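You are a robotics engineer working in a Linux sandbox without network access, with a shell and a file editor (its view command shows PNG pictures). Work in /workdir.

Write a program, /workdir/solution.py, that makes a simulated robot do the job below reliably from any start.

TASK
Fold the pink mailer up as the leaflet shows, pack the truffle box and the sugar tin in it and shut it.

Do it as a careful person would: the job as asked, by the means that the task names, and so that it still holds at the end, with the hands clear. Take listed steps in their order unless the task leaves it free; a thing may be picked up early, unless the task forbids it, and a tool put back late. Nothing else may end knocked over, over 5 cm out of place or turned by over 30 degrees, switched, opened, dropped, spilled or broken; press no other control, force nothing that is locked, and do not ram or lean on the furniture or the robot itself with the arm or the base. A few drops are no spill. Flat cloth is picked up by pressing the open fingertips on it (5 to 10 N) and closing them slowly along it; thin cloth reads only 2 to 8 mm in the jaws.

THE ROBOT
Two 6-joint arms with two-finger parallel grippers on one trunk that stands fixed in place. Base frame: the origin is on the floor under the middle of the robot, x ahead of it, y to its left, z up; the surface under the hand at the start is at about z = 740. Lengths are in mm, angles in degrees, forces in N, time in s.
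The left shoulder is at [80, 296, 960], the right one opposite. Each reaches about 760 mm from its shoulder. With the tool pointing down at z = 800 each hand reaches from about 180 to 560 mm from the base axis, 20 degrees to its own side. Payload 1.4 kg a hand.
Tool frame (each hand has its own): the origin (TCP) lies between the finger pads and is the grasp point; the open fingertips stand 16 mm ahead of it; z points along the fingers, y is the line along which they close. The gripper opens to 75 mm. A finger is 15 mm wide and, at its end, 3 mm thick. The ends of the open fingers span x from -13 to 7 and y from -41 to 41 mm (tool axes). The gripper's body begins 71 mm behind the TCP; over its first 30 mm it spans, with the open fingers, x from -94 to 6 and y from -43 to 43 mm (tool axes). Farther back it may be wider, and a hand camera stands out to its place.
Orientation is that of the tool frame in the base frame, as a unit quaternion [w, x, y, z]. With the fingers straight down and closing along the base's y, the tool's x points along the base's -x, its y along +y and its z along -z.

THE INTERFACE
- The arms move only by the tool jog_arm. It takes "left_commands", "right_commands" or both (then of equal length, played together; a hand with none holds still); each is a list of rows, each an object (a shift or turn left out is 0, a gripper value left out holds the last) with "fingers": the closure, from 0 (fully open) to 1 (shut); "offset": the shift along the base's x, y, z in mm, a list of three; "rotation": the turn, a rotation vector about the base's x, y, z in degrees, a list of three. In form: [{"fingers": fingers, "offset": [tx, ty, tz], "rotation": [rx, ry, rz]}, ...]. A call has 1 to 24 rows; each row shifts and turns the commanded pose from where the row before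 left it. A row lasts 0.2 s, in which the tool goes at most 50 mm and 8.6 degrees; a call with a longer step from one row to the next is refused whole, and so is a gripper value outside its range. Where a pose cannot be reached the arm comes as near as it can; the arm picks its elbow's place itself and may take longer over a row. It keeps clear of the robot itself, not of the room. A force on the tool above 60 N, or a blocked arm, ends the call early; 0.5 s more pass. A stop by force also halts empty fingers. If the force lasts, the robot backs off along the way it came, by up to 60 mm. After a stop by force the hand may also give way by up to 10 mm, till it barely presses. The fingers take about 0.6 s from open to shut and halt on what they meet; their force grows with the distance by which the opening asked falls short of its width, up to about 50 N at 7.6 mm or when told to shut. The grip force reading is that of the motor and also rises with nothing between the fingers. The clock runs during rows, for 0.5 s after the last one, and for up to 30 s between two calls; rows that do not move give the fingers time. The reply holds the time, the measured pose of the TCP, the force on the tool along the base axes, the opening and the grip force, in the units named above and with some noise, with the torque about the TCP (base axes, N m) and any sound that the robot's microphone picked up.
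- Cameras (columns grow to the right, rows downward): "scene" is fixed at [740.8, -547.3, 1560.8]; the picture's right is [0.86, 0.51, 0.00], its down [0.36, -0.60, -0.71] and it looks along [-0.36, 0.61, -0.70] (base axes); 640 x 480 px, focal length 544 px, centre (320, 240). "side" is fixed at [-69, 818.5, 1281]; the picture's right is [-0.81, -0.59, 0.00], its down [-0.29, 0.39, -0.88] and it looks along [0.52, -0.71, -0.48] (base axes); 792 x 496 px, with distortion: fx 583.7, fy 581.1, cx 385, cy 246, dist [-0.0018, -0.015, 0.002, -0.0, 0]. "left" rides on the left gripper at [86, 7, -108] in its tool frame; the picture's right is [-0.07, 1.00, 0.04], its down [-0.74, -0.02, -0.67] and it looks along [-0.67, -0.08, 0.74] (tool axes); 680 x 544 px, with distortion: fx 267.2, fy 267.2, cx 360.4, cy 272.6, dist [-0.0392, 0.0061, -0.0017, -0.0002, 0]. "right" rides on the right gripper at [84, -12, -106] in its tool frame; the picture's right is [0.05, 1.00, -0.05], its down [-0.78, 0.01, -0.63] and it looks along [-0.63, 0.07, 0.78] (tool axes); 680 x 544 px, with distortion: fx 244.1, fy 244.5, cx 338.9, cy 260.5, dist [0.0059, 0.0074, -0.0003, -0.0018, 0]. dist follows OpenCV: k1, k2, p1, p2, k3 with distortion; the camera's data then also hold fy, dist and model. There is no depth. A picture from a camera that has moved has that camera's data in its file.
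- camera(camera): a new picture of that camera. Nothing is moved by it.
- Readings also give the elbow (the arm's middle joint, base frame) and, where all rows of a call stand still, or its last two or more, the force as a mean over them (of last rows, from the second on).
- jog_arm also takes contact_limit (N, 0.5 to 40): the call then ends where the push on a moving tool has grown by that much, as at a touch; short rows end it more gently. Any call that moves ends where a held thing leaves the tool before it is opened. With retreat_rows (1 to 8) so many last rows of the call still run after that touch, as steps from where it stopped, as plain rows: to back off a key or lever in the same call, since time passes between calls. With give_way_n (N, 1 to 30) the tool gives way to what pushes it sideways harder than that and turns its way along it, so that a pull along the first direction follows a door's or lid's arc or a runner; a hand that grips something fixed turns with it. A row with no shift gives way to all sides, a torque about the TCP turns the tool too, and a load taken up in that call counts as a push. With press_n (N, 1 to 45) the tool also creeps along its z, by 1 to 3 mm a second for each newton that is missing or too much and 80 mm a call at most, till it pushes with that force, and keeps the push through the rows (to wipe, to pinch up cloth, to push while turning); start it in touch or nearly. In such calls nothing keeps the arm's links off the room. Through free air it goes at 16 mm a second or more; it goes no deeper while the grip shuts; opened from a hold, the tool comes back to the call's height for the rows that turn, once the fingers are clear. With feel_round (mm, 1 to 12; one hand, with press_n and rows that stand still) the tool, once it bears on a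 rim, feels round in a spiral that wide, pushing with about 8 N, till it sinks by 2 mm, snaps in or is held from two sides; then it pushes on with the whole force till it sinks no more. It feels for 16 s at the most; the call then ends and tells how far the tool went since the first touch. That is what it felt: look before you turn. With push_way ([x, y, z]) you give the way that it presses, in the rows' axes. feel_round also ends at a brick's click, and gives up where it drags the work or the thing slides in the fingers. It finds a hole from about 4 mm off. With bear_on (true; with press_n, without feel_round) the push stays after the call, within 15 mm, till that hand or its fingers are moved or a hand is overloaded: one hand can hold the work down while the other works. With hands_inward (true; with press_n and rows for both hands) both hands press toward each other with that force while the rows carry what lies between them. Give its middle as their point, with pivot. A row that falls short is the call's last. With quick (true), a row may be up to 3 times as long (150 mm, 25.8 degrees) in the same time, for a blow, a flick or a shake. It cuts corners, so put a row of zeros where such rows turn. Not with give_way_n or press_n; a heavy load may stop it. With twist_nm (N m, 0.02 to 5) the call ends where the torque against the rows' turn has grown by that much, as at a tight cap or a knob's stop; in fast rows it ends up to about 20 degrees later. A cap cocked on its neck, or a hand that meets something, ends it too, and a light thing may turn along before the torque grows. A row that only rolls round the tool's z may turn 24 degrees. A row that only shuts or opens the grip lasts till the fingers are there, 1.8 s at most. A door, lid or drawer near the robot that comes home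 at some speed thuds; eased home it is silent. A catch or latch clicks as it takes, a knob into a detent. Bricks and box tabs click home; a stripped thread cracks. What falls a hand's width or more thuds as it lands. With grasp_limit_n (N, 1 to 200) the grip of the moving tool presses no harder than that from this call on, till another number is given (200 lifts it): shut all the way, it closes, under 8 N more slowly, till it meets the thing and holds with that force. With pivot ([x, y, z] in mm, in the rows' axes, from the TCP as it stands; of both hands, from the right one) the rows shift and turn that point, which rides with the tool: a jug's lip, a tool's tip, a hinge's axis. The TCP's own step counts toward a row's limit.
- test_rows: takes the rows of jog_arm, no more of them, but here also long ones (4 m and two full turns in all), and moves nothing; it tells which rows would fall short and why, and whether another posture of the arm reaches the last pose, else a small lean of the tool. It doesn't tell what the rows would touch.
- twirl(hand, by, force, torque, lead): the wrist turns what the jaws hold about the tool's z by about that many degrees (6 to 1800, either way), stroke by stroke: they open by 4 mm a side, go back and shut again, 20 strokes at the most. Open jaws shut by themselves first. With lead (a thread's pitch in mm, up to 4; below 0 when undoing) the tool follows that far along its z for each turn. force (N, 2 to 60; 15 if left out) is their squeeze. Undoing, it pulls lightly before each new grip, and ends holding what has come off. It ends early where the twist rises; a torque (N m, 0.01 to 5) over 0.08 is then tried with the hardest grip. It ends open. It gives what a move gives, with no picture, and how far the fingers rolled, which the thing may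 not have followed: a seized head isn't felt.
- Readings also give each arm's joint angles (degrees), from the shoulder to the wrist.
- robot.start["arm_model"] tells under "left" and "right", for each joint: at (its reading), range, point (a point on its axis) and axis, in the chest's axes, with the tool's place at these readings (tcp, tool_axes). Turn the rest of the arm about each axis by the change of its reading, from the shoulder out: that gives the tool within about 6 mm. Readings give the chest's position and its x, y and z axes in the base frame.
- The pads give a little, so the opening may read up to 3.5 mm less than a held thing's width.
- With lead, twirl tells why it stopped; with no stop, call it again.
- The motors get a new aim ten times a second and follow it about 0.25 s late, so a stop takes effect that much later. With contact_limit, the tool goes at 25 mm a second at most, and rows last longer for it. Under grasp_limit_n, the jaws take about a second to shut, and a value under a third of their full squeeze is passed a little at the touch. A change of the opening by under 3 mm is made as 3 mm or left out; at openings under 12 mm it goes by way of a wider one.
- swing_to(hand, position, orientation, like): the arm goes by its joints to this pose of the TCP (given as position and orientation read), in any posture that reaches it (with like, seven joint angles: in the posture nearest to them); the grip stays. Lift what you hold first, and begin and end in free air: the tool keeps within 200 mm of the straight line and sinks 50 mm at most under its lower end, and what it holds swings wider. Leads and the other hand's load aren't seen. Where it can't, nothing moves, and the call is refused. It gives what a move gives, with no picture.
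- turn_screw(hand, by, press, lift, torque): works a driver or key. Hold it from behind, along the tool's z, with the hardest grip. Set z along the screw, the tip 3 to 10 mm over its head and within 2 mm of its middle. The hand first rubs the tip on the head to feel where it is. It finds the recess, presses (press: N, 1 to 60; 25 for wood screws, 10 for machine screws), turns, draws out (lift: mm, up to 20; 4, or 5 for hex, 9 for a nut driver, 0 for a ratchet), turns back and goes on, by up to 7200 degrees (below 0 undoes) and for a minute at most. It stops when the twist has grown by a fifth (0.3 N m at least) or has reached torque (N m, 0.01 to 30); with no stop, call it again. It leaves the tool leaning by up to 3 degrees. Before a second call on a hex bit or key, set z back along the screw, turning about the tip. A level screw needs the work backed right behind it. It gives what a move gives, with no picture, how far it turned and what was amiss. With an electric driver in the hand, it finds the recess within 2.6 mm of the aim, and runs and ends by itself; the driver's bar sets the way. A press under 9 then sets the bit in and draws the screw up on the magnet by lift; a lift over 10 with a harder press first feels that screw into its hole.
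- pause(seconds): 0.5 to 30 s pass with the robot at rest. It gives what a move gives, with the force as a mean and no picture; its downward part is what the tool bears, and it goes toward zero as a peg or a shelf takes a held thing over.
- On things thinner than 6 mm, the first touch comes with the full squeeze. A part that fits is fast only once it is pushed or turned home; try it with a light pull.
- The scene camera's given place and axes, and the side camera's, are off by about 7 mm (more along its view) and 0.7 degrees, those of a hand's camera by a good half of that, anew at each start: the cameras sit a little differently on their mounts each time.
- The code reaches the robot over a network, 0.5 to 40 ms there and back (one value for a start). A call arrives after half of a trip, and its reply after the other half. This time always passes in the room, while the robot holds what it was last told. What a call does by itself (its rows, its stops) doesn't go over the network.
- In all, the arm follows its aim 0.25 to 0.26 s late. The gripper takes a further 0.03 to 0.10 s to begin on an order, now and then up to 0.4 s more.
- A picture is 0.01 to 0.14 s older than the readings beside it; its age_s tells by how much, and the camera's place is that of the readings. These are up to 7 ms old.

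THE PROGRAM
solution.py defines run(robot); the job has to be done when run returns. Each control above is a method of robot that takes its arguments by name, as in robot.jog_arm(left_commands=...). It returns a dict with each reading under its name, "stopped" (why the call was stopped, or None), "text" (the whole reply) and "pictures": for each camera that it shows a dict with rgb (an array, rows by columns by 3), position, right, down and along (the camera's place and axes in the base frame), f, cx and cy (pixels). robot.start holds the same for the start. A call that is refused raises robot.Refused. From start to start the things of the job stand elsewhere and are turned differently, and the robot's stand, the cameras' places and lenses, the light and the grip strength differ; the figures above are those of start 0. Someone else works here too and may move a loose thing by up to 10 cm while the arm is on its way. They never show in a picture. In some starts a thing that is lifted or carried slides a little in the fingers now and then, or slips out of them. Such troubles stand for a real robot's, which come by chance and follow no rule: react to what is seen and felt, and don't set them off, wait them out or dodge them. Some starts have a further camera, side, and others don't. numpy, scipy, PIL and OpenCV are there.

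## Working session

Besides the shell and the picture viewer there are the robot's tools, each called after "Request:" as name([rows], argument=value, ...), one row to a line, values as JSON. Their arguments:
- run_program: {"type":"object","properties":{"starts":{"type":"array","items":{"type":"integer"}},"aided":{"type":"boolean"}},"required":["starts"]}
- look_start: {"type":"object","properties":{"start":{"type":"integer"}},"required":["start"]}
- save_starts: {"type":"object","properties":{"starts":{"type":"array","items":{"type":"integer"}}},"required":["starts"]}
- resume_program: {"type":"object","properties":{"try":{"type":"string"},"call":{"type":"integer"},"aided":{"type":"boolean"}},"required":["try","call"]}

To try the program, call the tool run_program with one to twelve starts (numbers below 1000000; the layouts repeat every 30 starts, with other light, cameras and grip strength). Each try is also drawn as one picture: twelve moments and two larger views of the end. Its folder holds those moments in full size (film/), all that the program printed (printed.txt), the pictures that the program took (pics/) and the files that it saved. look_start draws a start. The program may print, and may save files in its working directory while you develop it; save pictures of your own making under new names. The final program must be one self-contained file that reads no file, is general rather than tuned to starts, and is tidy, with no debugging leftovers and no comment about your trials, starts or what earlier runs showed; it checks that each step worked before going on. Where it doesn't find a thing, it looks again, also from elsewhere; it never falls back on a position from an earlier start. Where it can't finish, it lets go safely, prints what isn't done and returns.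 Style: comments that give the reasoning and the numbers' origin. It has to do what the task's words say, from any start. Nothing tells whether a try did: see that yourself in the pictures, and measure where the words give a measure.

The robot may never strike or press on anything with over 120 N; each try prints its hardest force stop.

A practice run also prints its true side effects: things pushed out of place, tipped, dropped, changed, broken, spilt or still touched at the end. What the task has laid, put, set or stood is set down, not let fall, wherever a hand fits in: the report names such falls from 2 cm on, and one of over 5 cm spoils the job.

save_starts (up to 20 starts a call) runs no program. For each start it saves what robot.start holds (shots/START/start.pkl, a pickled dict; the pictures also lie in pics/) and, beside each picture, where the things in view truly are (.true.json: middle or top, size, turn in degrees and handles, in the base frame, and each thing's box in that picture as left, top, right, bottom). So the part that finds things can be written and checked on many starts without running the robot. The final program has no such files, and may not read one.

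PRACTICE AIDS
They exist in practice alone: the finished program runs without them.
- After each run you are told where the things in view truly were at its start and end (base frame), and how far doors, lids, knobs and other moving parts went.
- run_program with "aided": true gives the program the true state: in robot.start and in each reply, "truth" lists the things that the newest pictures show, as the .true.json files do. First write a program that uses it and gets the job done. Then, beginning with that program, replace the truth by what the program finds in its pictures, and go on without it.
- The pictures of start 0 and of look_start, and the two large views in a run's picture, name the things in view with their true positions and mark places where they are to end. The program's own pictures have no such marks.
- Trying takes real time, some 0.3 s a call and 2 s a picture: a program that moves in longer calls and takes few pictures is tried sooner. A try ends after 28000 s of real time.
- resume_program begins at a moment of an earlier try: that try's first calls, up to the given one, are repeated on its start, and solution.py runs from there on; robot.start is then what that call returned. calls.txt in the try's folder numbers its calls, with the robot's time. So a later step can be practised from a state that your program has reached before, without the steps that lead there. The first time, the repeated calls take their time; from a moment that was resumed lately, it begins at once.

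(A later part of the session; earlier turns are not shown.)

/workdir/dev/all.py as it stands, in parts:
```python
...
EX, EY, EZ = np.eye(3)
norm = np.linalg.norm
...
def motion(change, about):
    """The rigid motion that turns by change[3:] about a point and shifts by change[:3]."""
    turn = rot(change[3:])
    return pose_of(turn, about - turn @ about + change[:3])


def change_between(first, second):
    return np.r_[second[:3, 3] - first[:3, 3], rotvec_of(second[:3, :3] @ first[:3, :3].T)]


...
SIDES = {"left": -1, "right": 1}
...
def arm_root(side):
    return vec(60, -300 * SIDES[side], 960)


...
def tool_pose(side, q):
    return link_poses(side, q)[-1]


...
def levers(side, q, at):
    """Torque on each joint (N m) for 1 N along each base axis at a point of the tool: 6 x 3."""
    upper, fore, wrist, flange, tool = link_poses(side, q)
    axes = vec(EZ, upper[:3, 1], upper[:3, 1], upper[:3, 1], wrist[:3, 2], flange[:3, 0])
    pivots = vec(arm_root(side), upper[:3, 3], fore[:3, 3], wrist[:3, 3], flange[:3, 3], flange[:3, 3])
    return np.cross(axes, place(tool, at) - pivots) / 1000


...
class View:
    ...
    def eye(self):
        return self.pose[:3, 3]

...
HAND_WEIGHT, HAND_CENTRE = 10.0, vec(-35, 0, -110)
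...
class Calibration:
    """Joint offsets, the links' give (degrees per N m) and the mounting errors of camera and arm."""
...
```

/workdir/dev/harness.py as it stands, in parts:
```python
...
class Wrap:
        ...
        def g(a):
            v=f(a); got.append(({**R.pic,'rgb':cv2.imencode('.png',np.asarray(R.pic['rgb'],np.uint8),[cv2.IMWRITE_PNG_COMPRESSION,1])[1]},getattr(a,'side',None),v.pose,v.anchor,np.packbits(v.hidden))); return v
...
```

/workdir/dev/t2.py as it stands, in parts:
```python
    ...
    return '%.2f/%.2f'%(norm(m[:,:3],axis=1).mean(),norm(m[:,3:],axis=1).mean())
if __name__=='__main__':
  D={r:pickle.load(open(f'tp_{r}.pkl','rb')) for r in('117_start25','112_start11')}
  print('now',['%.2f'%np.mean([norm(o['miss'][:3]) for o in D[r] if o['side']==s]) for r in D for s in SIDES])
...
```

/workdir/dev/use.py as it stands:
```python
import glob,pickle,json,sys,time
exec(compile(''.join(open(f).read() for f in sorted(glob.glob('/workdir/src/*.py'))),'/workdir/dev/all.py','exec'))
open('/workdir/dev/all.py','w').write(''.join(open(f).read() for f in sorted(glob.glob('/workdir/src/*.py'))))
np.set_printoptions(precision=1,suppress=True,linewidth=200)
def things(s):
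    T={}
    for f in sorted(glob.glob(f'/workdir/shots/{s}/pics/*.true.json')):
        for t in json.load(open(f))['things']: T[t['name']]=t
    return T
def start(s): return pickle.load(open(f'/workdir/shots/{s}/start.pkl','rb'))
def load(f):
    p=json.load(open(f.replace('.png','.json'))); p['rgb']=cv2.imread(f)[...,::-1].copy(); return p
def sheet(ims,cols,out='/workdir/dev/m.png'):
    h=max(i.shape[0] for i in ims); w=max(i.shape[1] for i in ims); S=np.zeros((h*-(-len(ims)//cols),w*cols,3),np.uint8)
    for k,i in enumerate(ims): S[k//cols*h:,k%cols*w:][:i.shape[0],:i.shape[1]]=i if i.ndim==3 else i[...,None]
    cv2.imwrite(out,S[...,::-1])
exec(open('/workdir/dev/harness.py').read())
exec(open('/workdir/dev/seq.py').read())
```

```bash
cd /workdir/dev; cat > t3.py <<'E'
from use import *
SP=dict(off=[3]*6,big=[6]*6,give=[.02,.04,.04,.2,.2,.2],root=[3,3,3,.6,.6,1],cam=[1,1,1,.2,.2,.2],lam=[1],share=[.3],w=[1.5]*6,shift=[25,25,15],dshift=[25,25,15],play=[.3]*6,three=[1])
def model(side,q,P):
    tq=levers(side,q,HAND_CENTRE)@(HAND_WEIGHT*EZ); g=lambda k,n=6:P.get(k,np.zeros(n))
    J=levers(side,q,(0,0,0)).T; W=np.exp(g('w'))*((1,1,1,0,0,0) if 'three' in P else 1); lam=.05*np.exp(g('lam',1)[0])
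    e=g('off')+g('big')-(1+g('share',1))*W*(J.T@np.linalg.solve(J*W@J.T+lam**2*np.eye(3),J@g('big')-np.degrees(g('dshift',3)/1000)))
    e=e-(Calibration.USUAL[6:12]+g('give'))*tq-g('play')*np.tanh(tq/.1)
    T=motion(g('root'),arm_root(side))@tool_pose(side,q+e)@motion(g('cam'),np.zeros(3)); T[:3,3]+=g('shift',3)
    return T
def fit(O,side,keys,show=0):
    sp=np.concatenate([SP[k] for k in keys]); cut=np.cumsum([len(SP[k]) for k in keys])[:-1]; un=lambda x:dict(zip(keys,np.split(x*sp,cut)))
    ms=lambda x:np.array([change_between(model(side,o['q'],un(x)),o['true']) for o in O])
    f=lambda x:np.r_[(ms(x)/(1,1,1,.3,.3,.3)).ravel(),x]
    x=least_squares(f,np.zeros(len(sp)),method='lm',max_nfev=12*len(sp)).x; x=least_squares(f,x,loss='soft_l1',f_scale=2,max_nfev=6).x; m=ms(x)
    if show: print('   ',*['%s %s'%kv for kv in un(x).items() if kv[0]!='cam'])
    return '%.2f/%.2f/%.0f'%(norm(m[:,:3],axis=1).mean(),norm(m[:,3:],axis=1).mean(),norm(m[:,:3],axis=1).max())
if __name__=='__main__':
  D={r:pickle.load(open(f'tp_{r}.pkl','rb')) for r in('117_start25','112_start11')}
  for keys in sys.argv[1:]:
    print(keys,[fit([o for o in D[r] if o['side']==s],s,keys.rstrip('!').split(','),'!' in keys) for r in D for s in SIDES])
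E
python t3.py big,give,cam,root off,big,give,cam,root,lam! off,give,cam,root,lam,dshift > o1.txt & python t3.py off,big,give,cam,root,lam,three! off,big,give,cam,root,lam,w,share! > o2.txt; wait; cat o1.txt o2.txt | sed -E 's/ +/ /g'
```

```text
big,give,cam,root ['1.92/0.35/5', '4.49/0.71/19', '2.13/0.43/6', '4.80/0.64/21']
 off [ 0.4 0.2 0.7 1.2 -2.2 -1.5] big [ 0.4 0.3 0.2 -1.4 -0.4 -0.1] give [-0. 0. 0. -0.4 0. 0. ] root [ 7.8 3.7 1.1 0.4 -1. 0.1] lam [-0.1]
 off [-0.2 -0.6 0.4 -5.9 -1.2 1.4] big [ 1.3 0.7 1.4 -1.6 1.1 1.3] give [ 0. 0. 0. -0.4 0.1 -0. ] root [-20.8 1.4 9.4 -0.4 0.3 -0. ] lam [1.4]
 off [-0.3 0.9 -0.4 -2.7 2.8 -1.4] big [-0.7 -1.3 -0.3 -0.8 -1.2 -0.4] give [ 0. 0. -0. -0.1 -0. -0. ] root [-13.1 -4.2 1.9 0.1 -1. -0. ] lam [0.1]
 off [-0. 2.3 -2.7 6.9 0.3 -3. ] big [-0.6 -0.5 4.1 -1.5 1.7 1.2] give [ 0. -0. -0. -0.2 -0.1 0. ] root [20.8 -0.3 -3.2 -0.3 -1.5 -0. ] lam [1.9]
off,big,give,cam,root,lam! ['1.40/0.31/4', '2.65/0.38/15', '1.30/0.28/3', '2.47/0.36/15']
off,give,cam,root,lam,dshift ['1.40/0.32/4', '2.63/0.38/15', '1.32/0.31/4', '2.44/0.38/14']
 off [ 0.4 0.4 0.6 1.1 -2.3 -1.5] big [ 2.6 -1.8 2.2 -0.4 -0.4 -0.1] give [ 0. 0. 0. -0.4 -0. 0. ] root [ 8.2 3. -0.1 0.4 -1.1 0. ] lam [0.6] three [0.]
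 off [-0.3 -0.8 0.9 -6.3 -1. 2.4] big [ 4.9 -1.4 -3.8 -0.4 0.4 0.2] give [-0. 0.1 0. -0.7 0.1 -0. ] root [-21.2 1.5 7.4 -0.3 0.1 -0. ] lam [0.4] three [0.]
 off [-0.3 0.6 -0.4 -2.6 2.7 -1.5] big [ 0.7 -3.5 -0.7 -0.5 -0.5 -0.2] give [-0. -0. -0. -0.2 0. 0. ] root [-12.8 -4.6 1.2 0.1 -0.8 -0. ] lam [0.4] three [0.]
 off [-0.2 1.9 -1.2 5.1 1.1 -3.1] big [-2.2 3.1 13.8 -0.6 0.8 1.2] give [ 0. -0. -0. -0.2 -0.1 0. ] root [21.2 0.1 -3.1 -0.3 -1.5 -0. ] lam [0.5] three [0.]
off,big,give,cam,root,lam,three! ['1.37/0.32/3', '2.58/0.40/14', '1.29/0.30/3', '2.44/0.36/14']
 off [ 0.4 0.3 0.6 1.3 -2.1 -1.8] big [ 0.6 -0.2 0.7 -2.1 -0.4 0.1] give [ 0. 0. 0. -0.3 0. 0. ] root [ 7.8 3.8 1.3 0.4 -1. 0. ] lam [0.7] w [ 0.2 -1.9 -1.4 0.8 0.9 0.2] share [0.]
 off [-1.4 0.6 -2.1 -3.6 -1.6 1.7] big [ 1.7 -0.3 3.6 -3.3 1.2 1. ] give [ 0. 0. -0. -0.5 0. -0. ] root [-20.4 1.2 7.6 -0.4 0.2 -0.2] lam [2.6] w [-1.1 1.3 -0.9 -1. -0.2 0.1] share [0.1]
 off [-0.3 0.9 -0.4 -2.7 2.7 -1.6] big [-0.6 -0.9 0.2 -0.8 -1.1 -0.3] give [ 0. 0. -0. -0.1 -0. -0. ] root [-13.1 -4.2 1.9 0. -1.1 -0. ] lam [0.1] w [ 0. -0.2 -0.7 0.3 0.2 0.2] share [0.]
 off [-0.2 2.4 1.5 5.2 1.5 -0.7] big [-0.6 1.2 15.2 0. -0.1 -1.3] give [ 0. -0. -0. -0.2 -0.1 0. ] root [21.2 -0.1 -3.4 -0.2 -1.6 -0. ] lam [1.4] w [-2.6 0.7 1.7 -1. -0.2 -0.3] share [0.2]
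off,big,give,cam,root,lam,w,share! ['1.39/0.31/3', '2.65/0.37/14', '1.30/0.28/3', '2.37/0.35/13']
```

```bash
cd /workdir; wc -l src/*.py; cat src/a_*.py src/b_*.py
```

```text
   156 src/a_geometry.py
   137 src/b_mailer.py
   272 src/c_vision.py
    84 src/d_calibration.py
   327 src/e_motion.py
   136 src/f_table.py
   162 src/g_survey.py
   181 src/h_strokes.py
   414 src/i_flaps.py
   218 src/j1_goods.py
   184 src/j2_place.py
   169 src/k_lid.py
   128 src/m_job.py
  2568 total
"""Fold the pink mailer, pack the truffle box and the sugar tin, and shut it."""
import itertools
import math
import re
from functools import partial

import cv2
import numpy as np
from scipy.ndimage import map_coordinates
from scipy.optimize import least_squares
from scipy.spatial.distance import cdist
from scipy.spatial.transform import Rotation

# ------------------------------------------------------------------------------------------------
# Geometry.  Millimetres, degrees and newtons throughout; a pose is a 4 x 4 matrix.
# ------------------------------------------------------------------------------------------------


class Trouble(Exception):
    """A step did not work out.  The text says what was seen or felt."""


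def vec(*values):
    return np.array(values, float)


EX, EY, EZ = np.eye(3)
norm = np.linalg.norm


def unit(v):
    return np.asarray(v, float) / norm(v)


def sin(angle):
    return math.sin(math.radians(angle))


def cos(angle):
    return math.cos(math.radians(angle))


def wrap(angle):
    return (angle + 180) % 360 - 180


def heading(v):
    return math.degrees(math.atan2(v[1], v[0]))


def rot_x(a):
    return vec([1, 0, 0], [0, cos(a), -sin(a)], [0, sin(a), cos(a)])


def rot_y(a):
    return vec([cos(a), 0, sin(a)], [0, 1, 0], [-sin(a), 0, cos(a)])


def rot_z(a):
    return vec([cos(a), -sin(a), 0], [sin(a), cos(a), 0], [0, 0, 1])


def rot(rotvec):
    return cv2.Rodrigues(np.radians(np.asarray(rotvec, float)))[0]


def rotvec_of(axes):
    return Rotation.from_matrix(axes).as_rotvec(degrees=True)


def pose_of(axes, origin):
    pose = np.eye(4)
    pose[:3, :3], pose[:3, 3] = axes, origin
    return pose


def inverse(pose):
    return pose_of(pose[:3, :3].T, -pose[:3, :3].T @ pose[:3, 3])


def place(pose, points):
    return np.asarray(points, float) @ pose[:3, :3].T + pose[:3, 3]


def motion(change, about):
    """The rigid motion that turns by change[3:] about a point and shifts by change[:3]."""
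    turn = rot(change[3:])
    return pose_of(turn, about - turn @ about + change[:3])


def change_between(first, second):
    return np.r_[second[:3, 3] - first[:3, 3], rotvec_of(second[:3, :3] @ first[:3, :3].T)]


def steps(first, last, size):
    """Evenly spaced values from first to last, at most `size` apart."""
    return np.linspace(first, last, int(math.ceil(np.abs(np.subtract(last, first)).max() / size)) + 1)


# ------------------------------------------------------------------------------------------------
# The arm's chain.  Link lengths and ranges are those of robot.start["arm_model"], written with one
# sign convention for both arms; the ranges are 2 degrees short of the stops.
# ------------------------------------------------------------------------------------------------

SIDES = {"left": -1, "right": 1}
JOINT_LOW = vec(-148, -88, 2, -88, -88, -118)
JOINT_HIGH = vec(148, 118, 175, 88, 88, 118)
UPPER_ARM, FOREARM, WRIST_LINK = 264.0, vec(245, 0, 60), 74.0
TCP_FROM_WRIST = vec(166.3, 0, -44)
TOOL_IN_FLANGE = vec([0, 0, 1], [0, 1, 0], [-1, 0, 0])


def arm_root(side):
    return vec(60, -300 * SIDES[side], 960)


def link_poses(side, q):
    """Poses of upper arm, forearm, wrist link, flange and tool."""
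    axes = rot_z(q[0])
    upper = pose_of(axes @ rot_y(q[1]), arm_root(side) + 20 * axes[:, 0])
    fore = upper @ pose_of(rot_y(q[2] - 90), UPPER_ARM * EZ)
    wrist = fore @ pose_of(rot_y(q[3]), FOREARM)
    flange = wrist @ pose_of(rot_z(q[4]) @ rot_x(q[5]), WRIST_LINK * EX)
    return upper, fore, wrist, flange, flange @ pose_of(TOOL_IN_FLANGE, TCP_FROM_WRIST)


def tool_pose(side, q):
    return link_poses(side, q)[-1]


def solve_joints(side, pose):
    """Joint angles for a tool pose, and the room left to the nearest limit (below 0: out of reach)."""
    flange = pose[:3, :3] @ TOOL_IN_FLANGE.T
    wrist = pose[:3, 3] - flange @ TCP_FROM_WRIST - arm_root(side)
    swing = heading(wrist)
    local = rot_z(-swing) @ flange
    pitch = math.atan2(-local[2, 0], local[0, 0])
    out = math.hypot(wrist[0], wrist[1]) - 20 - WRIST_LINK * math.cos(pitch)
    up = wrist[2] + WRIST_LINK * math.sin(pitch)
    fore, span = math.hypot(FOREARM[0], FOREARM[2]), math.hypot(out, up)
    bend = math.acos(max(-1, min(1, (span ** 2 - UPPER_ARM ** 2 - fore ** 2) / (2 * UPPER_ARM * fore))))
    shoulder = math.atan2(out, up) - math.atan2(fore * math.sin(bend), UPPER_ARM + fore * math.cos(bend))
    elbow = bend + math.atan2(FOREARM[2], FOREARM[0])
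    q = np.degrees([math.radians(swing), shoulder, elbow, pitch - shoulder - elbow + math.pi / 2,
                    math.asin(max(-1, min(1, local[1, 0]))), math.atan2(-local[1, 2], local[1, 1])])
    return q, min((q - JOINT_LOW).min(), (JOINT_HIGH - q).min(), (UPPER_ARM + fore - span) / 2)


def levers(side, q, at):
    """Torque on each joint (N m) for 1 N along each base axis at a point of the tool: 6 x 3."""
    upper, fore, wrist, flange, tool = link_poses(side, q)
    axes = vec(EZ, upper[:3, 1], upper[:3, 1], upper[:3, 1], wrist[:3, 2], flange[:3, 0])
    pivots = vec(arm_root(side), upper[:3, 3], fore[:3, 3], wrist[:3, 3], flange[:3, 3], flange[:3, 3])
    return np.cross(axes, place(tool, at) - pivots) / 1000


# ------------------------------------------------------------------------------------------------
# The mailer.  Its frame lies in the middle of the base panel, half way through the card: x to the
# right, y toward the lid.  The outline is measured from pictures of the flat blank.
# ------------------------------------------------------------------------------------------------

HALF_CARD = 1.5
WALL_Y, LID_Y, TUCK_Y, TUCK_END = 59.0, 126.2, 240.8, 301.0
EAR_X, EAR_END, WING_X, WING_END = 90.0, 146.0, 82.0, 141.0
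WALL_HEIGHT, ROLLED_WALL = 68.5, 9.4
OUTER_X, TOP_X, INNER_X, INNER_END = 93.3, 160.2, 167.1, 233.0


class Panel:
    """A convex piece of the blank, in the flat blank's coordinates.  Its first side is its crease;
    `sides` marks each side as a cut edge (c), a fold (f) or of no use to the cameras (-)."""

    def __init__(self, name, parent, corners, sides, mirror=(1, 1)):
        self.name, self.parent, self.sides = name, parent, sides
        self.corners = np.c_[vec(*corners) * mirror, np.zeros(len(corners))]
        along = np.roll(self.corners, -1, 0) - self.corners
        outward = np.cross(along, EZ) / norm(along, axis=1)[:, None]
        self.outward = outward * np.sign(outward[0] @ (self.corners[0] - self.corners.mean(0)))
        self.limits = (self.outward * self.corners).sum(1)
        self.axis, self.away = np.cross(EZ, self.outward[0]), -self.outward[0]
        self.length, self.crease_length = np.ptp(self.corners @ self.away), norm(along[0])

    def spot(self, radius, across):
        """The point of the outer face that lies `radius` from the crease, at `across` along it."""
        return self.away * (self.corners[0] @ self.away + radius) + np.abs(self.axis) * across - HALF_CARD * EZ

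    def beyond(self, points):
        """How far points of the flat blank lie outside this panel's outline."""
        return (points @ self.outward.T - self.limits).max(-1)


def cut_panels():
    def strip(half_width, near, far):
        return [(-half_width, near), (half_width, near), (half_width, far), (-half_width, far)]

    def side_strip(near, far, near_half, far_half):
        return [(near, -near_half), (near, near_half), (far, far_half), (far, -far_half)]

    ear = [(EAR_X, 124), (EAR_X, 61.5), (143, 61.5), (EAR_END, 66), (EAR_END, 108), (121, 122)]
    wing = [(WING_X, 234), (WING_X, 127), (100, 133), (115, 144), (130, 160.5), (WING_END, 177.5), (WING_END, 213)]
    tuck = [(-78, TUCK_Y), (78, TUCK_Y), (78, 281), (72, 295), (56, TUCK_END),
            (-56, TUCK_END), (-72, 295), (-78, 281)]
    panels = [Panel("base", None, strip(OUTER_X, -WALL_Y, WALL_Y), "ffff"),
              Panel("front wall", "base", strip(EAR_X, -WALL_Y, -125.5), "ffcf"),
              Panel("back wall", "base", strip(EAR_X, WALL_Y, LID_Y), "ffff"),
              Panel("lid", "back wall", strip(WING_X, LID_Y, TUCK_Y), "ffff"),
              Panel("tuck flap", "lid", tuck, "fc--c--c")]
    for side, sign in SIDES.items():
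        panels += [
            Panel(f"{side} front ear", "front wall", ear, "fc-ccc", (sign, -1)),
            Panel(f"{side} back ear", "back wall", ear, "fc-ccc", (sign, 1)),
            Panel(f"{side} outer wall", "base", side_strip(OUTER_X, TOP_X, 60.4, 60.4), "fcfc", (sign, 1)),
            Panel(f"{side} wall top", f"{side} outer wall", side_strip(TOP_X, INNER_X, 58, 56), "f-f-", (sign, 1)),
            Panel(f"{side} inner wall", f"{side} wall top", side_strip(INNER_X, INNER_END, 56, 53), "fccc", (sign, 1)),
            Panel(f"{side} lid wing", "lid", wing, "fcccccc", (sign, 1))]
    return panels


PANELS = cut_panels()
PANEL = {panel.name: panel for panel in PANELS}
INDEX = {panel.name: i for i, panel in enumerate(PANELS)}
# Each panel's own plane, and those through its sides (repeated up to eight).
PLANES = np.array([[(0, 0, 1, 0), *np.resize(np.c_[panel.outward, -panel.limits], (8, 4))] for panel in PANELS])


def hangs_on(name, crease):
    return name is not None and (name == crease or hangs_on(PANEL[name].parent, crease))


class Mailer:
    """Where the mailer is and how far each crease is folded."""

    def __init__(self, pose, angles=None):
        self.pose = pose
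        self.angles = {panel.name: 0.0 for panel in PANELS[1:]} | (angles or {})
        self.frames = [pose]
        for panel in PANELS[1:]:
            fold = motion(np.r_[0, 0, 0, panel.axis * self.angles[panel.name]], panel.corners[0])
            self.frames.append(self.frames[INDEX[panel.parent]] @ fold)
        self.planes = PLANES @ np.linalg.inv(self.frames)
        self.axes, self.middle = pose[:3, :3], pose[:3, 3]

    def folded(self, angles):
        return Mailer(self.pose, self.angles | angles)

    def bend(self, name):
        """A crease's angle.  The two creases of a wall's narrow top count as one."""
        return self.angles[name] + (self.angles[PANEL[name].parent] if "inner" in name else 0)

    def bent(self, name, angle):
        top = np.interp(angle, (0, 35, 100, 180), (0, 3, 30, 90))
        return self.folded({PANEL[name].parent: top, name: angle - top} if "inner" in name else {name: angle})

    def moved(self, pose):
        return Mailer(pose, self.angles)

    def frame(self, name):
        """Takes a point of the flat blank to where it is now on that panel."""
        return self.frames[INDEX[name]]

    def point(self, x, y, z, on="base"):
        return place(self.frame(on), (x, y, z))

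    def way(self, x, y, z, on="base"):
        return self.frame(on)[:3, :3] @ vec(x, y, z)

    def angle_to(self, name, point):
        """The angle at which a flap would reach this point."""
        panel = PANEL[name]
        offset = place(inverse(self.frame(panel.parent)), point) - panel.corners[0]
        return heading((offset @ panel.away, offset[2]))

    def lying(self):
        """The panels that lie flat on the table."""
        return [panel.name for panel, frame in zip(PANELS, self.frames) if frame[2, 2] > cos(3)]

    def first_hit(self, eye, rays):
        """For rays from one point: the panel that each meets first (-1: none) and at what multiple of it."""
        nearest, which = np.full(len(rays), np.inf), np.full(len(rays), -1)
        for i, (panel, frame) in enumerate(zip(PANELS, self.frames)):
            start, way = (eye - frame[:3, 3]) @ frame[:3, :3], rays @ frame[:3, :3]
            reach = (math.copysign(HALF_CARD, start[2]) - start[2]) / (way[:, 2] + 1e-12)
            hit = (reach > 0) & (reach < nearest) & (panel.beyond(start + way * reach[:, None]) < 0.3)
            nearest[hit], which[hit] = reach[hit], i
        return which, nearest

    def distance(self, points, skip=()):
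        """Distance from each point to the card, leaving out the named panels."""
        keep = [i for i, panel in enumerate(PANELS) if panel.name not in skip]
        offsets = self.planes[keep] @ np.c_[points, np.ones(len(points))].T
        return np.hypot(offsets[:, 1:].max(1, initial=0), offsets[:, 0]).min(0, initial=1e4) - HALF_CARD
```

```bash
cd /workdir; cat src/d_*.py src/e_*.py
```

```text
# ------------------------------------------------------------------------------------------------
# Calibration.  The joints read some degrees off and the cameras sit some millimetres off, anew at
# each start.  The flat blank is a known pattern, so pictures of it from several postures give both.
# ------------------------------------------------------------------------------------------------

HAND_WEIGHT, HAND_CENTRE = 10.0, vec(-35, 0, -110)
TIP_CORNER = vec(6.5, 1.7, 15.7)  # The fingertip's corner that the camera sees; y from the finger's inner face.


class Calibration:
    """Joint offsets, the links' give (degrees per N m) and the mounting errors of camera and arm."""

    USUAL = np.r_[np.zeros(6), 0.05, 0.05, 0.1, 0.8, 0.8, 0.8, np.zeros(12)]
    SPREAD = np.r_[[2.5] * 6, 0.02, 0.04, 0.04, 0.2, 0.2, 0.2, 3, 3, 3, 0.4, 0.4, 0.4, 5, 4, 3, 0.6, 0.6, 0.1]

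    def __init__(self, side, values=USUAL):
        self.side, self.values = side, values
        self.offsets, self.give = values[:6], values[6:12]
        self.root = motion(values[18:], arm_root(side))

    def joint_error(self, q, force=(0, 0, 0), at=(0, 0, 0)):
        """True less read joint angles, while the tool point `at` pushes with this force."""
        torque = levers(self.side, q, HAND_CENTRE) @ (HAND_WEIGHT * EZ) + levers(self.side, q, at) @ force
        return self.offsets - self.give * torque

    def mount(self, nominal):
        return motion(self.values[12:18], nominal[:3, 3]) @ nominal


def tip_corners(gap):
    return vec(TIP_CORNER + gap / 2 * EY, (TIP_CORNER + gap / 2 * EY) * vec(1, -1, 1))


def fingertip_directions(views):
    """Where the two fingertips are seen, in camera axes.  They are what stays dark in all of a hand's pictures."""
    view, zoom, half = views[0], 4, 32
    brightness = np.percentile([v.rgb[..., 0] for v in views], 75, axis=0).astype(np.float32)
    tool = view.pose @ inverse(view.mount)
    found = []
    for corner in tip_corners(view.gap):
        tip, shaft = view.pixels(place(tool, [corner, corner + vec(-5, 2 * np.sign(corner[1]), -15)]))
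        patch = cv2.resize(cv2.getRectSubPix(brightness, (2 * half + 1,) * 2, tuple(tip)), None, fx=zoom, fy=zoom)
        labels = cv2.connectedComponents((patch < np.percentile(patch, [2, 70]).mean()).astype(np.uint8))[1]
        finger = np.argwhere(labels == np.bincount(labels[labels > 0]).argmax())[:, ::-1]
        reach = finger @ unit(tip - shaft)
        found.append(tip + (finger[reach > reach.max() - 2].mean(0) + 0.5) / zoom - 0.5 - half)
    return (view.rays(found) @ view.pose[:3, :3])[:, :2]


def calibrate(views, touches, blank):
    """From hand views fitted to the blank at the pose `blank`: both arms' calibrations, the blank's true
    pose and the median miss at the tool."""
    by_side = {side: [view for view in views if view.side == side] for side in SIDES}
    tips = {side: fingertip_directions(own) for side, own in by_side.items() if len(own) > 3}

    def unpack(x):
        arms = {side: Calibration(side, values) for side, values in zip(SIDES, np.split(x[4:], 2))}
        return arms, motion(vec(*x[:3], 0, 0, x[3]), blank[:3, 3]) @ blank

    def misses(arms, true_blank):
        return np.array([change_between(
            arms[v.side].root @ tool_pose(v.side, v.joints + arms[v.side].joint_error(v.joints)),
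            true_blank @ inverse(blank) @ v.pose @ inverse(arms[v.side].mount(v.mount))) for v in views])

    def residuals(x):
        arms, true_blank = unpack(x)
        # What no model explains is the joints' play: about 1 mm and 0.3 degrees at the tool.
        parts = [(misses(arms, true_blank) / vec(1, 1, 1, 0.3, 0.3, 0.3)).ravel()]
        for side, arm in arms.items():
            parts.append((arm.values - arm.USUAL) / arm.SPREAD)
            if side in tips:
                view = by_side[side][0]
                seen = place(inverse(arm.mount(view.mount)), tip_corners(view.gap))
                parts.append((seen[:, :2] / seen[:, 2:] - tips[side]).ravel() * view.focal[0])
        for view in touches:
            tool = inverse(blank) @ view.pose @ inverse(arms[view.side].mount(view.mount))
            parts.append((place(tool, TIP_CORNER * vec(1, 0, 1))[2:] - HALF_CARD) / 0.25)
        return np.concatenate(parts)

    arms, true_blank = unpack(least_squares(residuals, np.r_[np.zeros(4), Calibration.USUAL, Calibration.USUAL],
                                            loss="soft_l1", f_scale=2, x_scale="jac", max_nfev=50).x)
    return arms, true_blank, np.median(norm(misses(arms, true_blank)[:, :3], axis=1))


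# ------------------------------------------------------------------------------------------------
# Moving.  The joints are springs, so a push is made by commanding each joint beyond its place by
# torque / stiffness, and it is felt from how far the joints stay behind their command.
# ------------------------------------------------------------------------------------------------

STIFFNESS = np.radians([80, 80, 80, 10, 10, 10])  # N m per degree, from pressing on the table
FRICTION_LAG = vec(0.16, 0.32, 0.26, 0.3, 0.24, 0.2)  # degrees by which a moving joint trails
OPEN = 75.0
JAW_STEP = 3.1  # the jaws make no smaller steps
TIP = vec(2, 0, 16)  # the middle of the fingers' ends
PAD = vec(1, 0, 8)  # where shut jaws bear on card
PALM = vec(6, 0, -64)  # the edge of the gripper's body between the fingers


class Aim:
    """A waypoint: the tool point `at` lies at `point` and pushes with `force`; the jaws are `gap` apart."""

    def __init__(self, point, axes, gap, at=TIP, force=(0, 0, 0)):
        self.point, self.axes, self.gap = vec(*point), axes, gap
        self.at, self.force = vec(*at), vec(*force)
        self.pose = pose_of(axes, self.point - axes @ self.at)
        self.shapes = {}

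    def but(self, shift=0, **changes):
        given = dict(point=self.point + shift, axes=self.axes, gap=self.gap, at=self.at, force=self.force)
        return Aim(**given | changes)

    def slack(self, shift=0):
        return self.but(shift, force=(0, 0, 0))

    def carried(self, change):
        turn = change[:3, :3]
        return self.but(point=place(change, self.point), axes=turn @ self.axes, force=turn @ self.force)

    def toward(self, other, share):
        def mix(first, second):
            return first + (second - first) * share

        gap = mix(self.gap, other.gap)
        return Aim(mix(place(self.pose, other.at), other.point),
                   rot(rotvec_of(other.axes @ self.axes.T) * share) @ self.axes,
                   gap if abs(gap - other.gap) > JAW_STEP else other.gap, other.at, mix(self.force, other.force))


def tool_axes(camera_heading, lean=(0, 0)):
    """Fingers down, the camera toward a heading, then the wrist leant by so many degrees along x and y."""
    return rot((-lean[1], lean[0], 0)) @ rot_z(camera_heading) @ np.diag([1.0, -1, -1])


def balls(*stations):
    """A row of touching balls through stations (x, y, z, radius)."""
    return np.vstack([steps(vec(*a), vec(*b), max(4, 0.4 * (a[3] + b[3]))) for a, b in zip(stations, stations[1:])])


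# The robot's shape as balls, from the given sizes and from pictures.  A finger is a three-cornered
# plate: its edge on the camera's side runs along z, the other at 45 degrees.
FINGER_BALLS = np.vstack([balls((5.7, 1.3, 14.7, 1.3), (-4, 11, -48, 11)),
                          balls((-1.5, 1.3, 14.7, 1.3), (-30, 6, -22, 6), (-52, 9, -43, 10), (-82, 12, -58, 15))])
HAND_BALLS = np.vstack([*(balls((-82, y, -68, 13), (-6, y, -68, 13)) for y in (-30, 0, 30)),
                        balls((-44, 0, -166, 29), (-44, 0, -100, 29)), balls((-10, 0, -120, 9), (75, 0, -120, 9)),
                        [(90, 0, -116, 24)]])
LINK_BALLS = [balls((0, 0, 130, 33), (0, 0, 264, 38)), balls((0, 0, 0, 48), (60, 0, 60, 48), (110, 0, 60, 30), (245, 0, 60, 30)),
              vec((0, 0, 0, 36), (74, 0, 50, 32), (74, 0, 70, 32))]
FINGERS = 2 * len(FINGER_BALLS)
GRIPPER = FINGERS + len(HAND_BALLS)
RADII = np.vstack([FINGER_BALLS, FINGER_BALLS, HAND_BALLS, *LINK_BALLS])[:, 3]


def arm_balls(side, q, gap):
    """The balls' centres: first the fingers, then the rest of the hand, then the links."""
    *links, _, tool = link_poses(side, q)
    finger = FINGER_BALLS + vec(0, gap / 2, 0, 0)
    parts = [(tool, np.vstack([finger, finger * vec(1, -1, 1, 1), HAND_BALLS])), *zip(links, LINK_BALLS)]
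    return np.vstack([place(pose, part[:, :3]) for pose, part in parts])


class Arm:
    """One arm: what it was told, what it reads, and where it truly is."""

    def __init__(self, side, reply):
        self.side, self.sign = side, SIDES[side]
        self.calibration = Calibration(side)
        self.correction = np.eye(4)
        self.way_out, self.load, self.taken_at = [], None, None
        self.lag, self.trim = np.zeros(6), np.zeros(6)
        self.read(reply)
        self.told_gap = self.gap
        self.start_afresh()

    def read(self, reply):
        w, x, y, z = reply[f"{self.side}_orientation"]
        self.reading = pose_of(Rotation.from_quat([x, y, z, w]).as_matrix(), reply[f"{self.side}_position"])
        self.joints = solve_joints(self.side, self.reading)[0]
        self.gap = reply[f"{self.side}_width"]

    def start_afresh(self):
        self.told, self.wanted, self.lag = self.reading, self.joints, np.zeros(6)
        self.aim_here()

    def aim_here(self):
        pose = self.correction @ tool_pose(self.side, self.wanted + self.calibration.joint_error(self.wanted))
        self.aim = Aim(place(pose, TIP), pose[:3, :3], self.told_gap)

    @property
    def pose(self):
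        error = self.calibration.joint_error(self.joints, self.aim.force, self.aim.at)
        return self.correction @ tool_pose(self.side, self.joints + error)

    @property
    def point(self):
        return place(self.pose, self.aim.at)

    @property
    def push(self):
        """The force that the tool exerts, good to a newton or two."""
        behind = (solve_joints(self.side, self.told)[0] - self.lag - self.trim - self.joints) / FRICTION_LAG
        slopes = levers(self.side, self.joints, self.aim.at) / (STIFFNESS * FRICTION_LAG)[:, None]
        return np.linalg.lstsq(slopes, behind, rcond=None)[0]

    @property
    def lack(self):
        """The force with which the joints' springs pull the tool toward its aim, beyond the one that was planned."""
        slopes = levers(self.side, self.joints, self.aim.at)
        return np.linalg.solve(1000 * np.radians(slopes.T / STIFFNESS @ slopes), self.aim.point - self.point)

    def joints_for(self, aim):
        """What the joints should read at an aim, what to add for its force, and the room to the limits."""
        q = solve_joints(self.side, inverse(self.correction) @ aim.pose)
        wanted = q[0] - self.calibration.joint_error(q[0], aim.force, aim.at)
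        spring = levers(self.side, wanted, aim.at) @ aim.force / STIFFNESS
        return wanted, spring, min(q[1], (wanted + spring - JOINT_LOW).min(), (JOINT_HIGH - wanted - spring).min())

    def shape_at(self, aim):
        """The arm's balls where they are and where they are commanded to be, and its room to its own limits.
        The robot keeps itself clear by the commanded posture, keeps its hands 160 mm ahead of its middle,
        and takes an arm for blocked whose joint stays some 20 degrees behind."""
        if self.side not in aim.shapes:
            wanted, spring, joint_room = self.joints_for(aim)
            q = solve_joints(self.side, inverse(self.correction) @ aim.pose)[0]
            told = arm_balls(self.side, wanted + spring, aim.gap)
            room = min(2 * joint_room, 4 * (17 - np.abs(spring).max()),
                       (told[:, 0] - RADII)[np.r_[:GRIPPER, -3:0]].min() - 160)
            aim.shapes[self.side] = (place(self.correction, arm_balls(self.side, q, aim.gap)), told,
                                     room if joint_room > -1 else joint_room - 50)
        return aim.shapes[self.side]

    def row_to(self, aim):
        wanted, spring, _ = self.joints_for(aim)
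        self.lag = np.clip(self.lag + 2 * (wanted - self.wanted), -FRICTION_LAG, FRICTION_LAG)
        change = change_between(self.told, tool_pose(self.side, wanted + spring + self.lag + self.trim))
        change /= max(1, norm(change[:3]) / 49, norm(change[3:]) / 8.5)
        self.told = pose_of(rot(change[3:]) @ self.told[:3, :3], self.told[:3, 3] + change[:3])
        self.aim, self.wanted = aim, wanted
        gap = 0 if self.load else aim.gap
        if abs(gap - self.told_gap) > JAW_STEP or gap == 0:
            self.told_gap = gap
        return {"offset": change[:3].tolist(), "rotation": change[3:].tolist(),
                "fingers": float(np.clip(1 - self.told_gap / OPEN, 0, 1))}


class Rig:
    """Both arms and the cameras, with what is known of the things that they must keep clear of."""

    def __init__(self, robot):
        self.robot = robot
        self.left, self.right = self.arms = [Arm(side, robot.start) for side in SIDES]
        self.fixed_cameras = [name for name in ("scene", "side") if name in robot.start["pictures"]]
        self.fixed_poses = {}
        self.mailer, self.surroundings = None, None
        self.goods, self.packed, self.dropped = {}, {}, {}  # on the table, in the mailer, and yet to be found again
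        self.clicks, self.latched, self.attempt = 0, [], 0

    @property
    def table(self):
        return self.mailer.middle[2] - HALF_CARD

    def other(self, arm):
        return self.left if arm is self.right else self.right

    def take(self, reply):
        for arm in self.arms:
            arm.read(reply)
        self.clicks += reply["text"].count("click")

    def follow(self, paths, speed=30, rest=0, **options):
        """Runs arms through their lists of aims side by side, at `speed` millimetres a row."""
        rows = [{arm: arm.aim for arm in paths}]
        for i in range(max(len(path) for path in paths.values())):
            legs = {arm: (rows[-1][arm], path[min(i, len(path) - 1)]) for arm, path in paths.items()}
            # A newton of push is some 4 mm of command.
            count = math.ceil(max(max(norm(end.point - place(start.pose, end.at)) / speed, 0.5,
                                      norm(end.force - start.force) * 4 / max(speed, 10),
                                      norm(rotvec_of(end.axes @ start.axes.T)) / min(7.5, speed))
                                  for start, end in legs.values()) - 1e-6)
            rows += [{arm: start.toward(end, (k + 1) / count) for arm, (start, end) in legs.items()} for k in range(count)]
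        rows = rows[1:] + rows[-1:] * rest
        for first in range(0, len(rows), 24):
            reply = self.robot.jog_arm(**options, **{
                f"{arm.side}_commands": [arm.row_to(row[arm]) for row in rows[first:first + 24]] for arm in paths})
            self.take(reply)
            stopped = reply["stopped"] or ("out of reach" if "short" in reply["text"] else "")
            if stopped:
                debug(stopped, reply["left_contact_force"], reply["right_contact_force"])
                holding = {arm: [arm.aim] for arm in self.arms if arm.aim.force.any()}
                for arm in self.arms:
                    arm.start_afresh()
                if "left the tool" not in stopped or any(arm.load for arm in self.arms):
                    raise Trouble(f"a move ended early: {stopped}")
                # Card that gives way between the jaws also counts as a thing lost.
                done = first + int(re.search(r"row (\d+)", stopped)[1]) - 1
                return self.follow(holding | {arm: [row[arm] for row in rows[done:]] for arm in paths}, speed, **options)

    def move(self, arm, *aims, **options):
        self.follow({arm: aims}, **options)

    def room(self, arm, aim, beside=None, mailer=None, touching=()):
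        """An arm's least spare room (about millimetres) at an aim, with the other arm at the aim `beside`.
        The fingers may touch the table, card that lies on it and the panels and goods named."""
        mailer = mailer or self.mailer
        centres, told, own_room = arm.shape_at(aim)
        if own_room < -50:
            return own_room
        spare = [own_room, (centres[:, 2] - RADII)[FINGERS:].min() - self.table - 8,
                 (mailer.distance(centres[FINGERS:]) - RADII[FINGERS:]).min() - 3,
                 (mailer.distance(centres[:FINGERS], [*mailer.lying(), *touching]) - RADII[:FINGERS]).min() * 2]
        if self.surroundings:
            spare.append((self.surroundings.room(centres) - RADII).min() - 5)
        spare += [(cdist(centres, good.corners).min(1) - RADII).min() for name, good in self.goods.items() if name not in touching]
        if beside:
            others = self.other(arm).shape_at(beside)
            true, told = (cdist(*pair) - RADII - RADII[:, None] for pair in zip((centres, told), others))
            spare += [true.min() - 3, told[GRIPPER:].min() - 22, told[:, GRIPPER:].min() - 22]
        return min(spare)

    def travel(self, arm, goal):
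        """Takes one arm through free air, joint by joint, by way of a detour if the straight way is blocked."""
        other, start = self.other(arm), arm.aim.slack()
        arm.correction = arm.calibration.root

        def between(first, last):
            ends = [solve_joints(arm.side, inverse(arm.correction) @ aim.pose)[0] for aim in (first, last)]
            poses = [arm.correction @ tool_pose(arm.side, q) for q in steps(*ends, 2.5)[1:-1]]
            return [Aim(place(pose, TIP), pose[:3, :3], last.gap) for pose in poses] + [last]

        def spare(aim):
            least = min(self.room(arm, aim, other.aim), place(aim.pose, TIP)[2] - self.table)
            if not arm.load:
                return least
            load = place(aim.pose, arm.load.corners)
            return min(least, self.mailer.distance(load).min(), self.surroundings.room(load).min(), load[:, 2].min() - self.table)

        def room_along(path, at_first, at_last, worst=-np.inf):
            # Near its ends a path can have no more room than they have.
            least = np.inf
            for k in sorted(range(len(path) - 1), key=lambda k: abs(k - len(path) / 2)):
                least = min(least, spare(path[k]) - min(30, at_first - 2 + 2 * k, at_last + 2 * (len(path) - k - 3)))
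                if least < worst:
                    break
            return least

        def exits(aim):
            ways = [-aim.axes[:, 2], *itertools.product((-1, 0, 1), (-1, 0, 1), (0.4, 1.5))]
            ends = [end for end in (aim.but(90 * unit(way)) for way in ways) if arm.joints_for(end)[2] > 0]
            ends.sort(key=lambda end: -room_along([*between(aim, end), end], spare(aim), np.inf))
            return [[], *([end] for end in ends[:4]), *([end, end.but(80 * EZ)] for end in ends[:1])]

        def routes():
            yield start, goal
            ways = itertools.product(exits(start), ([], [self.parked(arm)]), exits(goal))
            yield from sorted(([start, *out, *middle, *back[::-1], goal] for out, middle, back in ways), key=len)

        at_start, at_goal, best = spare(start), spare(goal), (-np.inf, None)
        for route in routes():
            if all(arm.joints_for(aim)[2] > -1 for aim in route[1:]):
                path = [aim for leg in zip(route, route[1:]) for aim in between(*leg)]
                best = max(best, (room_along(path, at_start, at_goal, best[0]), path), key=lambda entry: entry[0])
                if best[0] >= 0:
                    break
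        if best[0] < 0: explain_travel(self, arm, best, at_start, at_goal)
        if best[1] is None or min(map(spare, best[1])) < min(0, at_start, at_goal) - 4:
            raise Trouble(f"no free way for the {arm.side} arm")
        # Every second point is a row, and the last rows slow down.
        *path, before, goal = start, *best[1]
        self.move(arm, *path[1::2], *(before.toward(goal, share) for share in (0, 0.7, 1)), speed=48)
        # What is left of the miss in free air is the error in the robot's own weight compensation.
        arm.trim = arm.trim + 0.3 * (arm.wanted - arm.joints)

    def bring(self, goals):
        """Takes the arms to their goals in turn.  The second first makes way if it has to."""
        (first, goal), *_ = goals.items()
        if self.room(first, goal, self.other(first).aim) < min(15, self.room(first, goal)):
            self.park(self.other(first))
        for arm, goal in goals.items():
            self.travel(arm, goal)

    def parked(self, arm):
        return Aim((330, -340 * arm.sign, self.table + 200), tool_axes(180), arm.aim.gap)

    def park(self, *arms):
        for arm in arms:
            if norm(place(arm.aim.pose, TIP) - self.parked(arm).point) > 20:
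                self.travel(arm, self.parked(arm))

    def fixed_view(self, name):
        """A fixed camera's picture, with its calibrated pose once that is known, and the arms masked."""
        view = View(self.robot.camera(camera=name)["pictures"][name])
        if name in self.fixed_poses:
            view.pose, view.anchor, view.doubt = self.fixed_poses[name], self.mailer.middle, vec(1, 1, 1, 0.3, 0.3, 0.2)
        for arm in self.arms:
            view.hide(arm.shape_at(arm.aim)[0], RADII)
        return view

    def all_views(self):
        return [*map(self.fixed_view, self.fixed_cameras), *map(self.view, self.arms)]

    def view(self, arm):
        """A hand's picture, with the calibrated pose of its camera and the other arm masked."""
        view = View(self.robot.camera(camera=arm.side)["pictures"][arm.side])
        arm.correction = arm.calibration.root
        view.side, view.joints, view.gap = arm.side, arm.joints, arm.gap
        view.mount = inverse(arm.reading) @ view.pose
        view.pose = arm.pose @ arm.calibration.mount(view.mount)
        view.anchor, view.doubt = arm.pose[:3, 3], vec(1.5, 1.5, 1.5, 0.35, 0.35, 0.35)
        view.hide(self.other(arm).shape_at(self.other(arm).aim)[0][GRIPPER:], RADII[GRIPPER:])
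        return view
```

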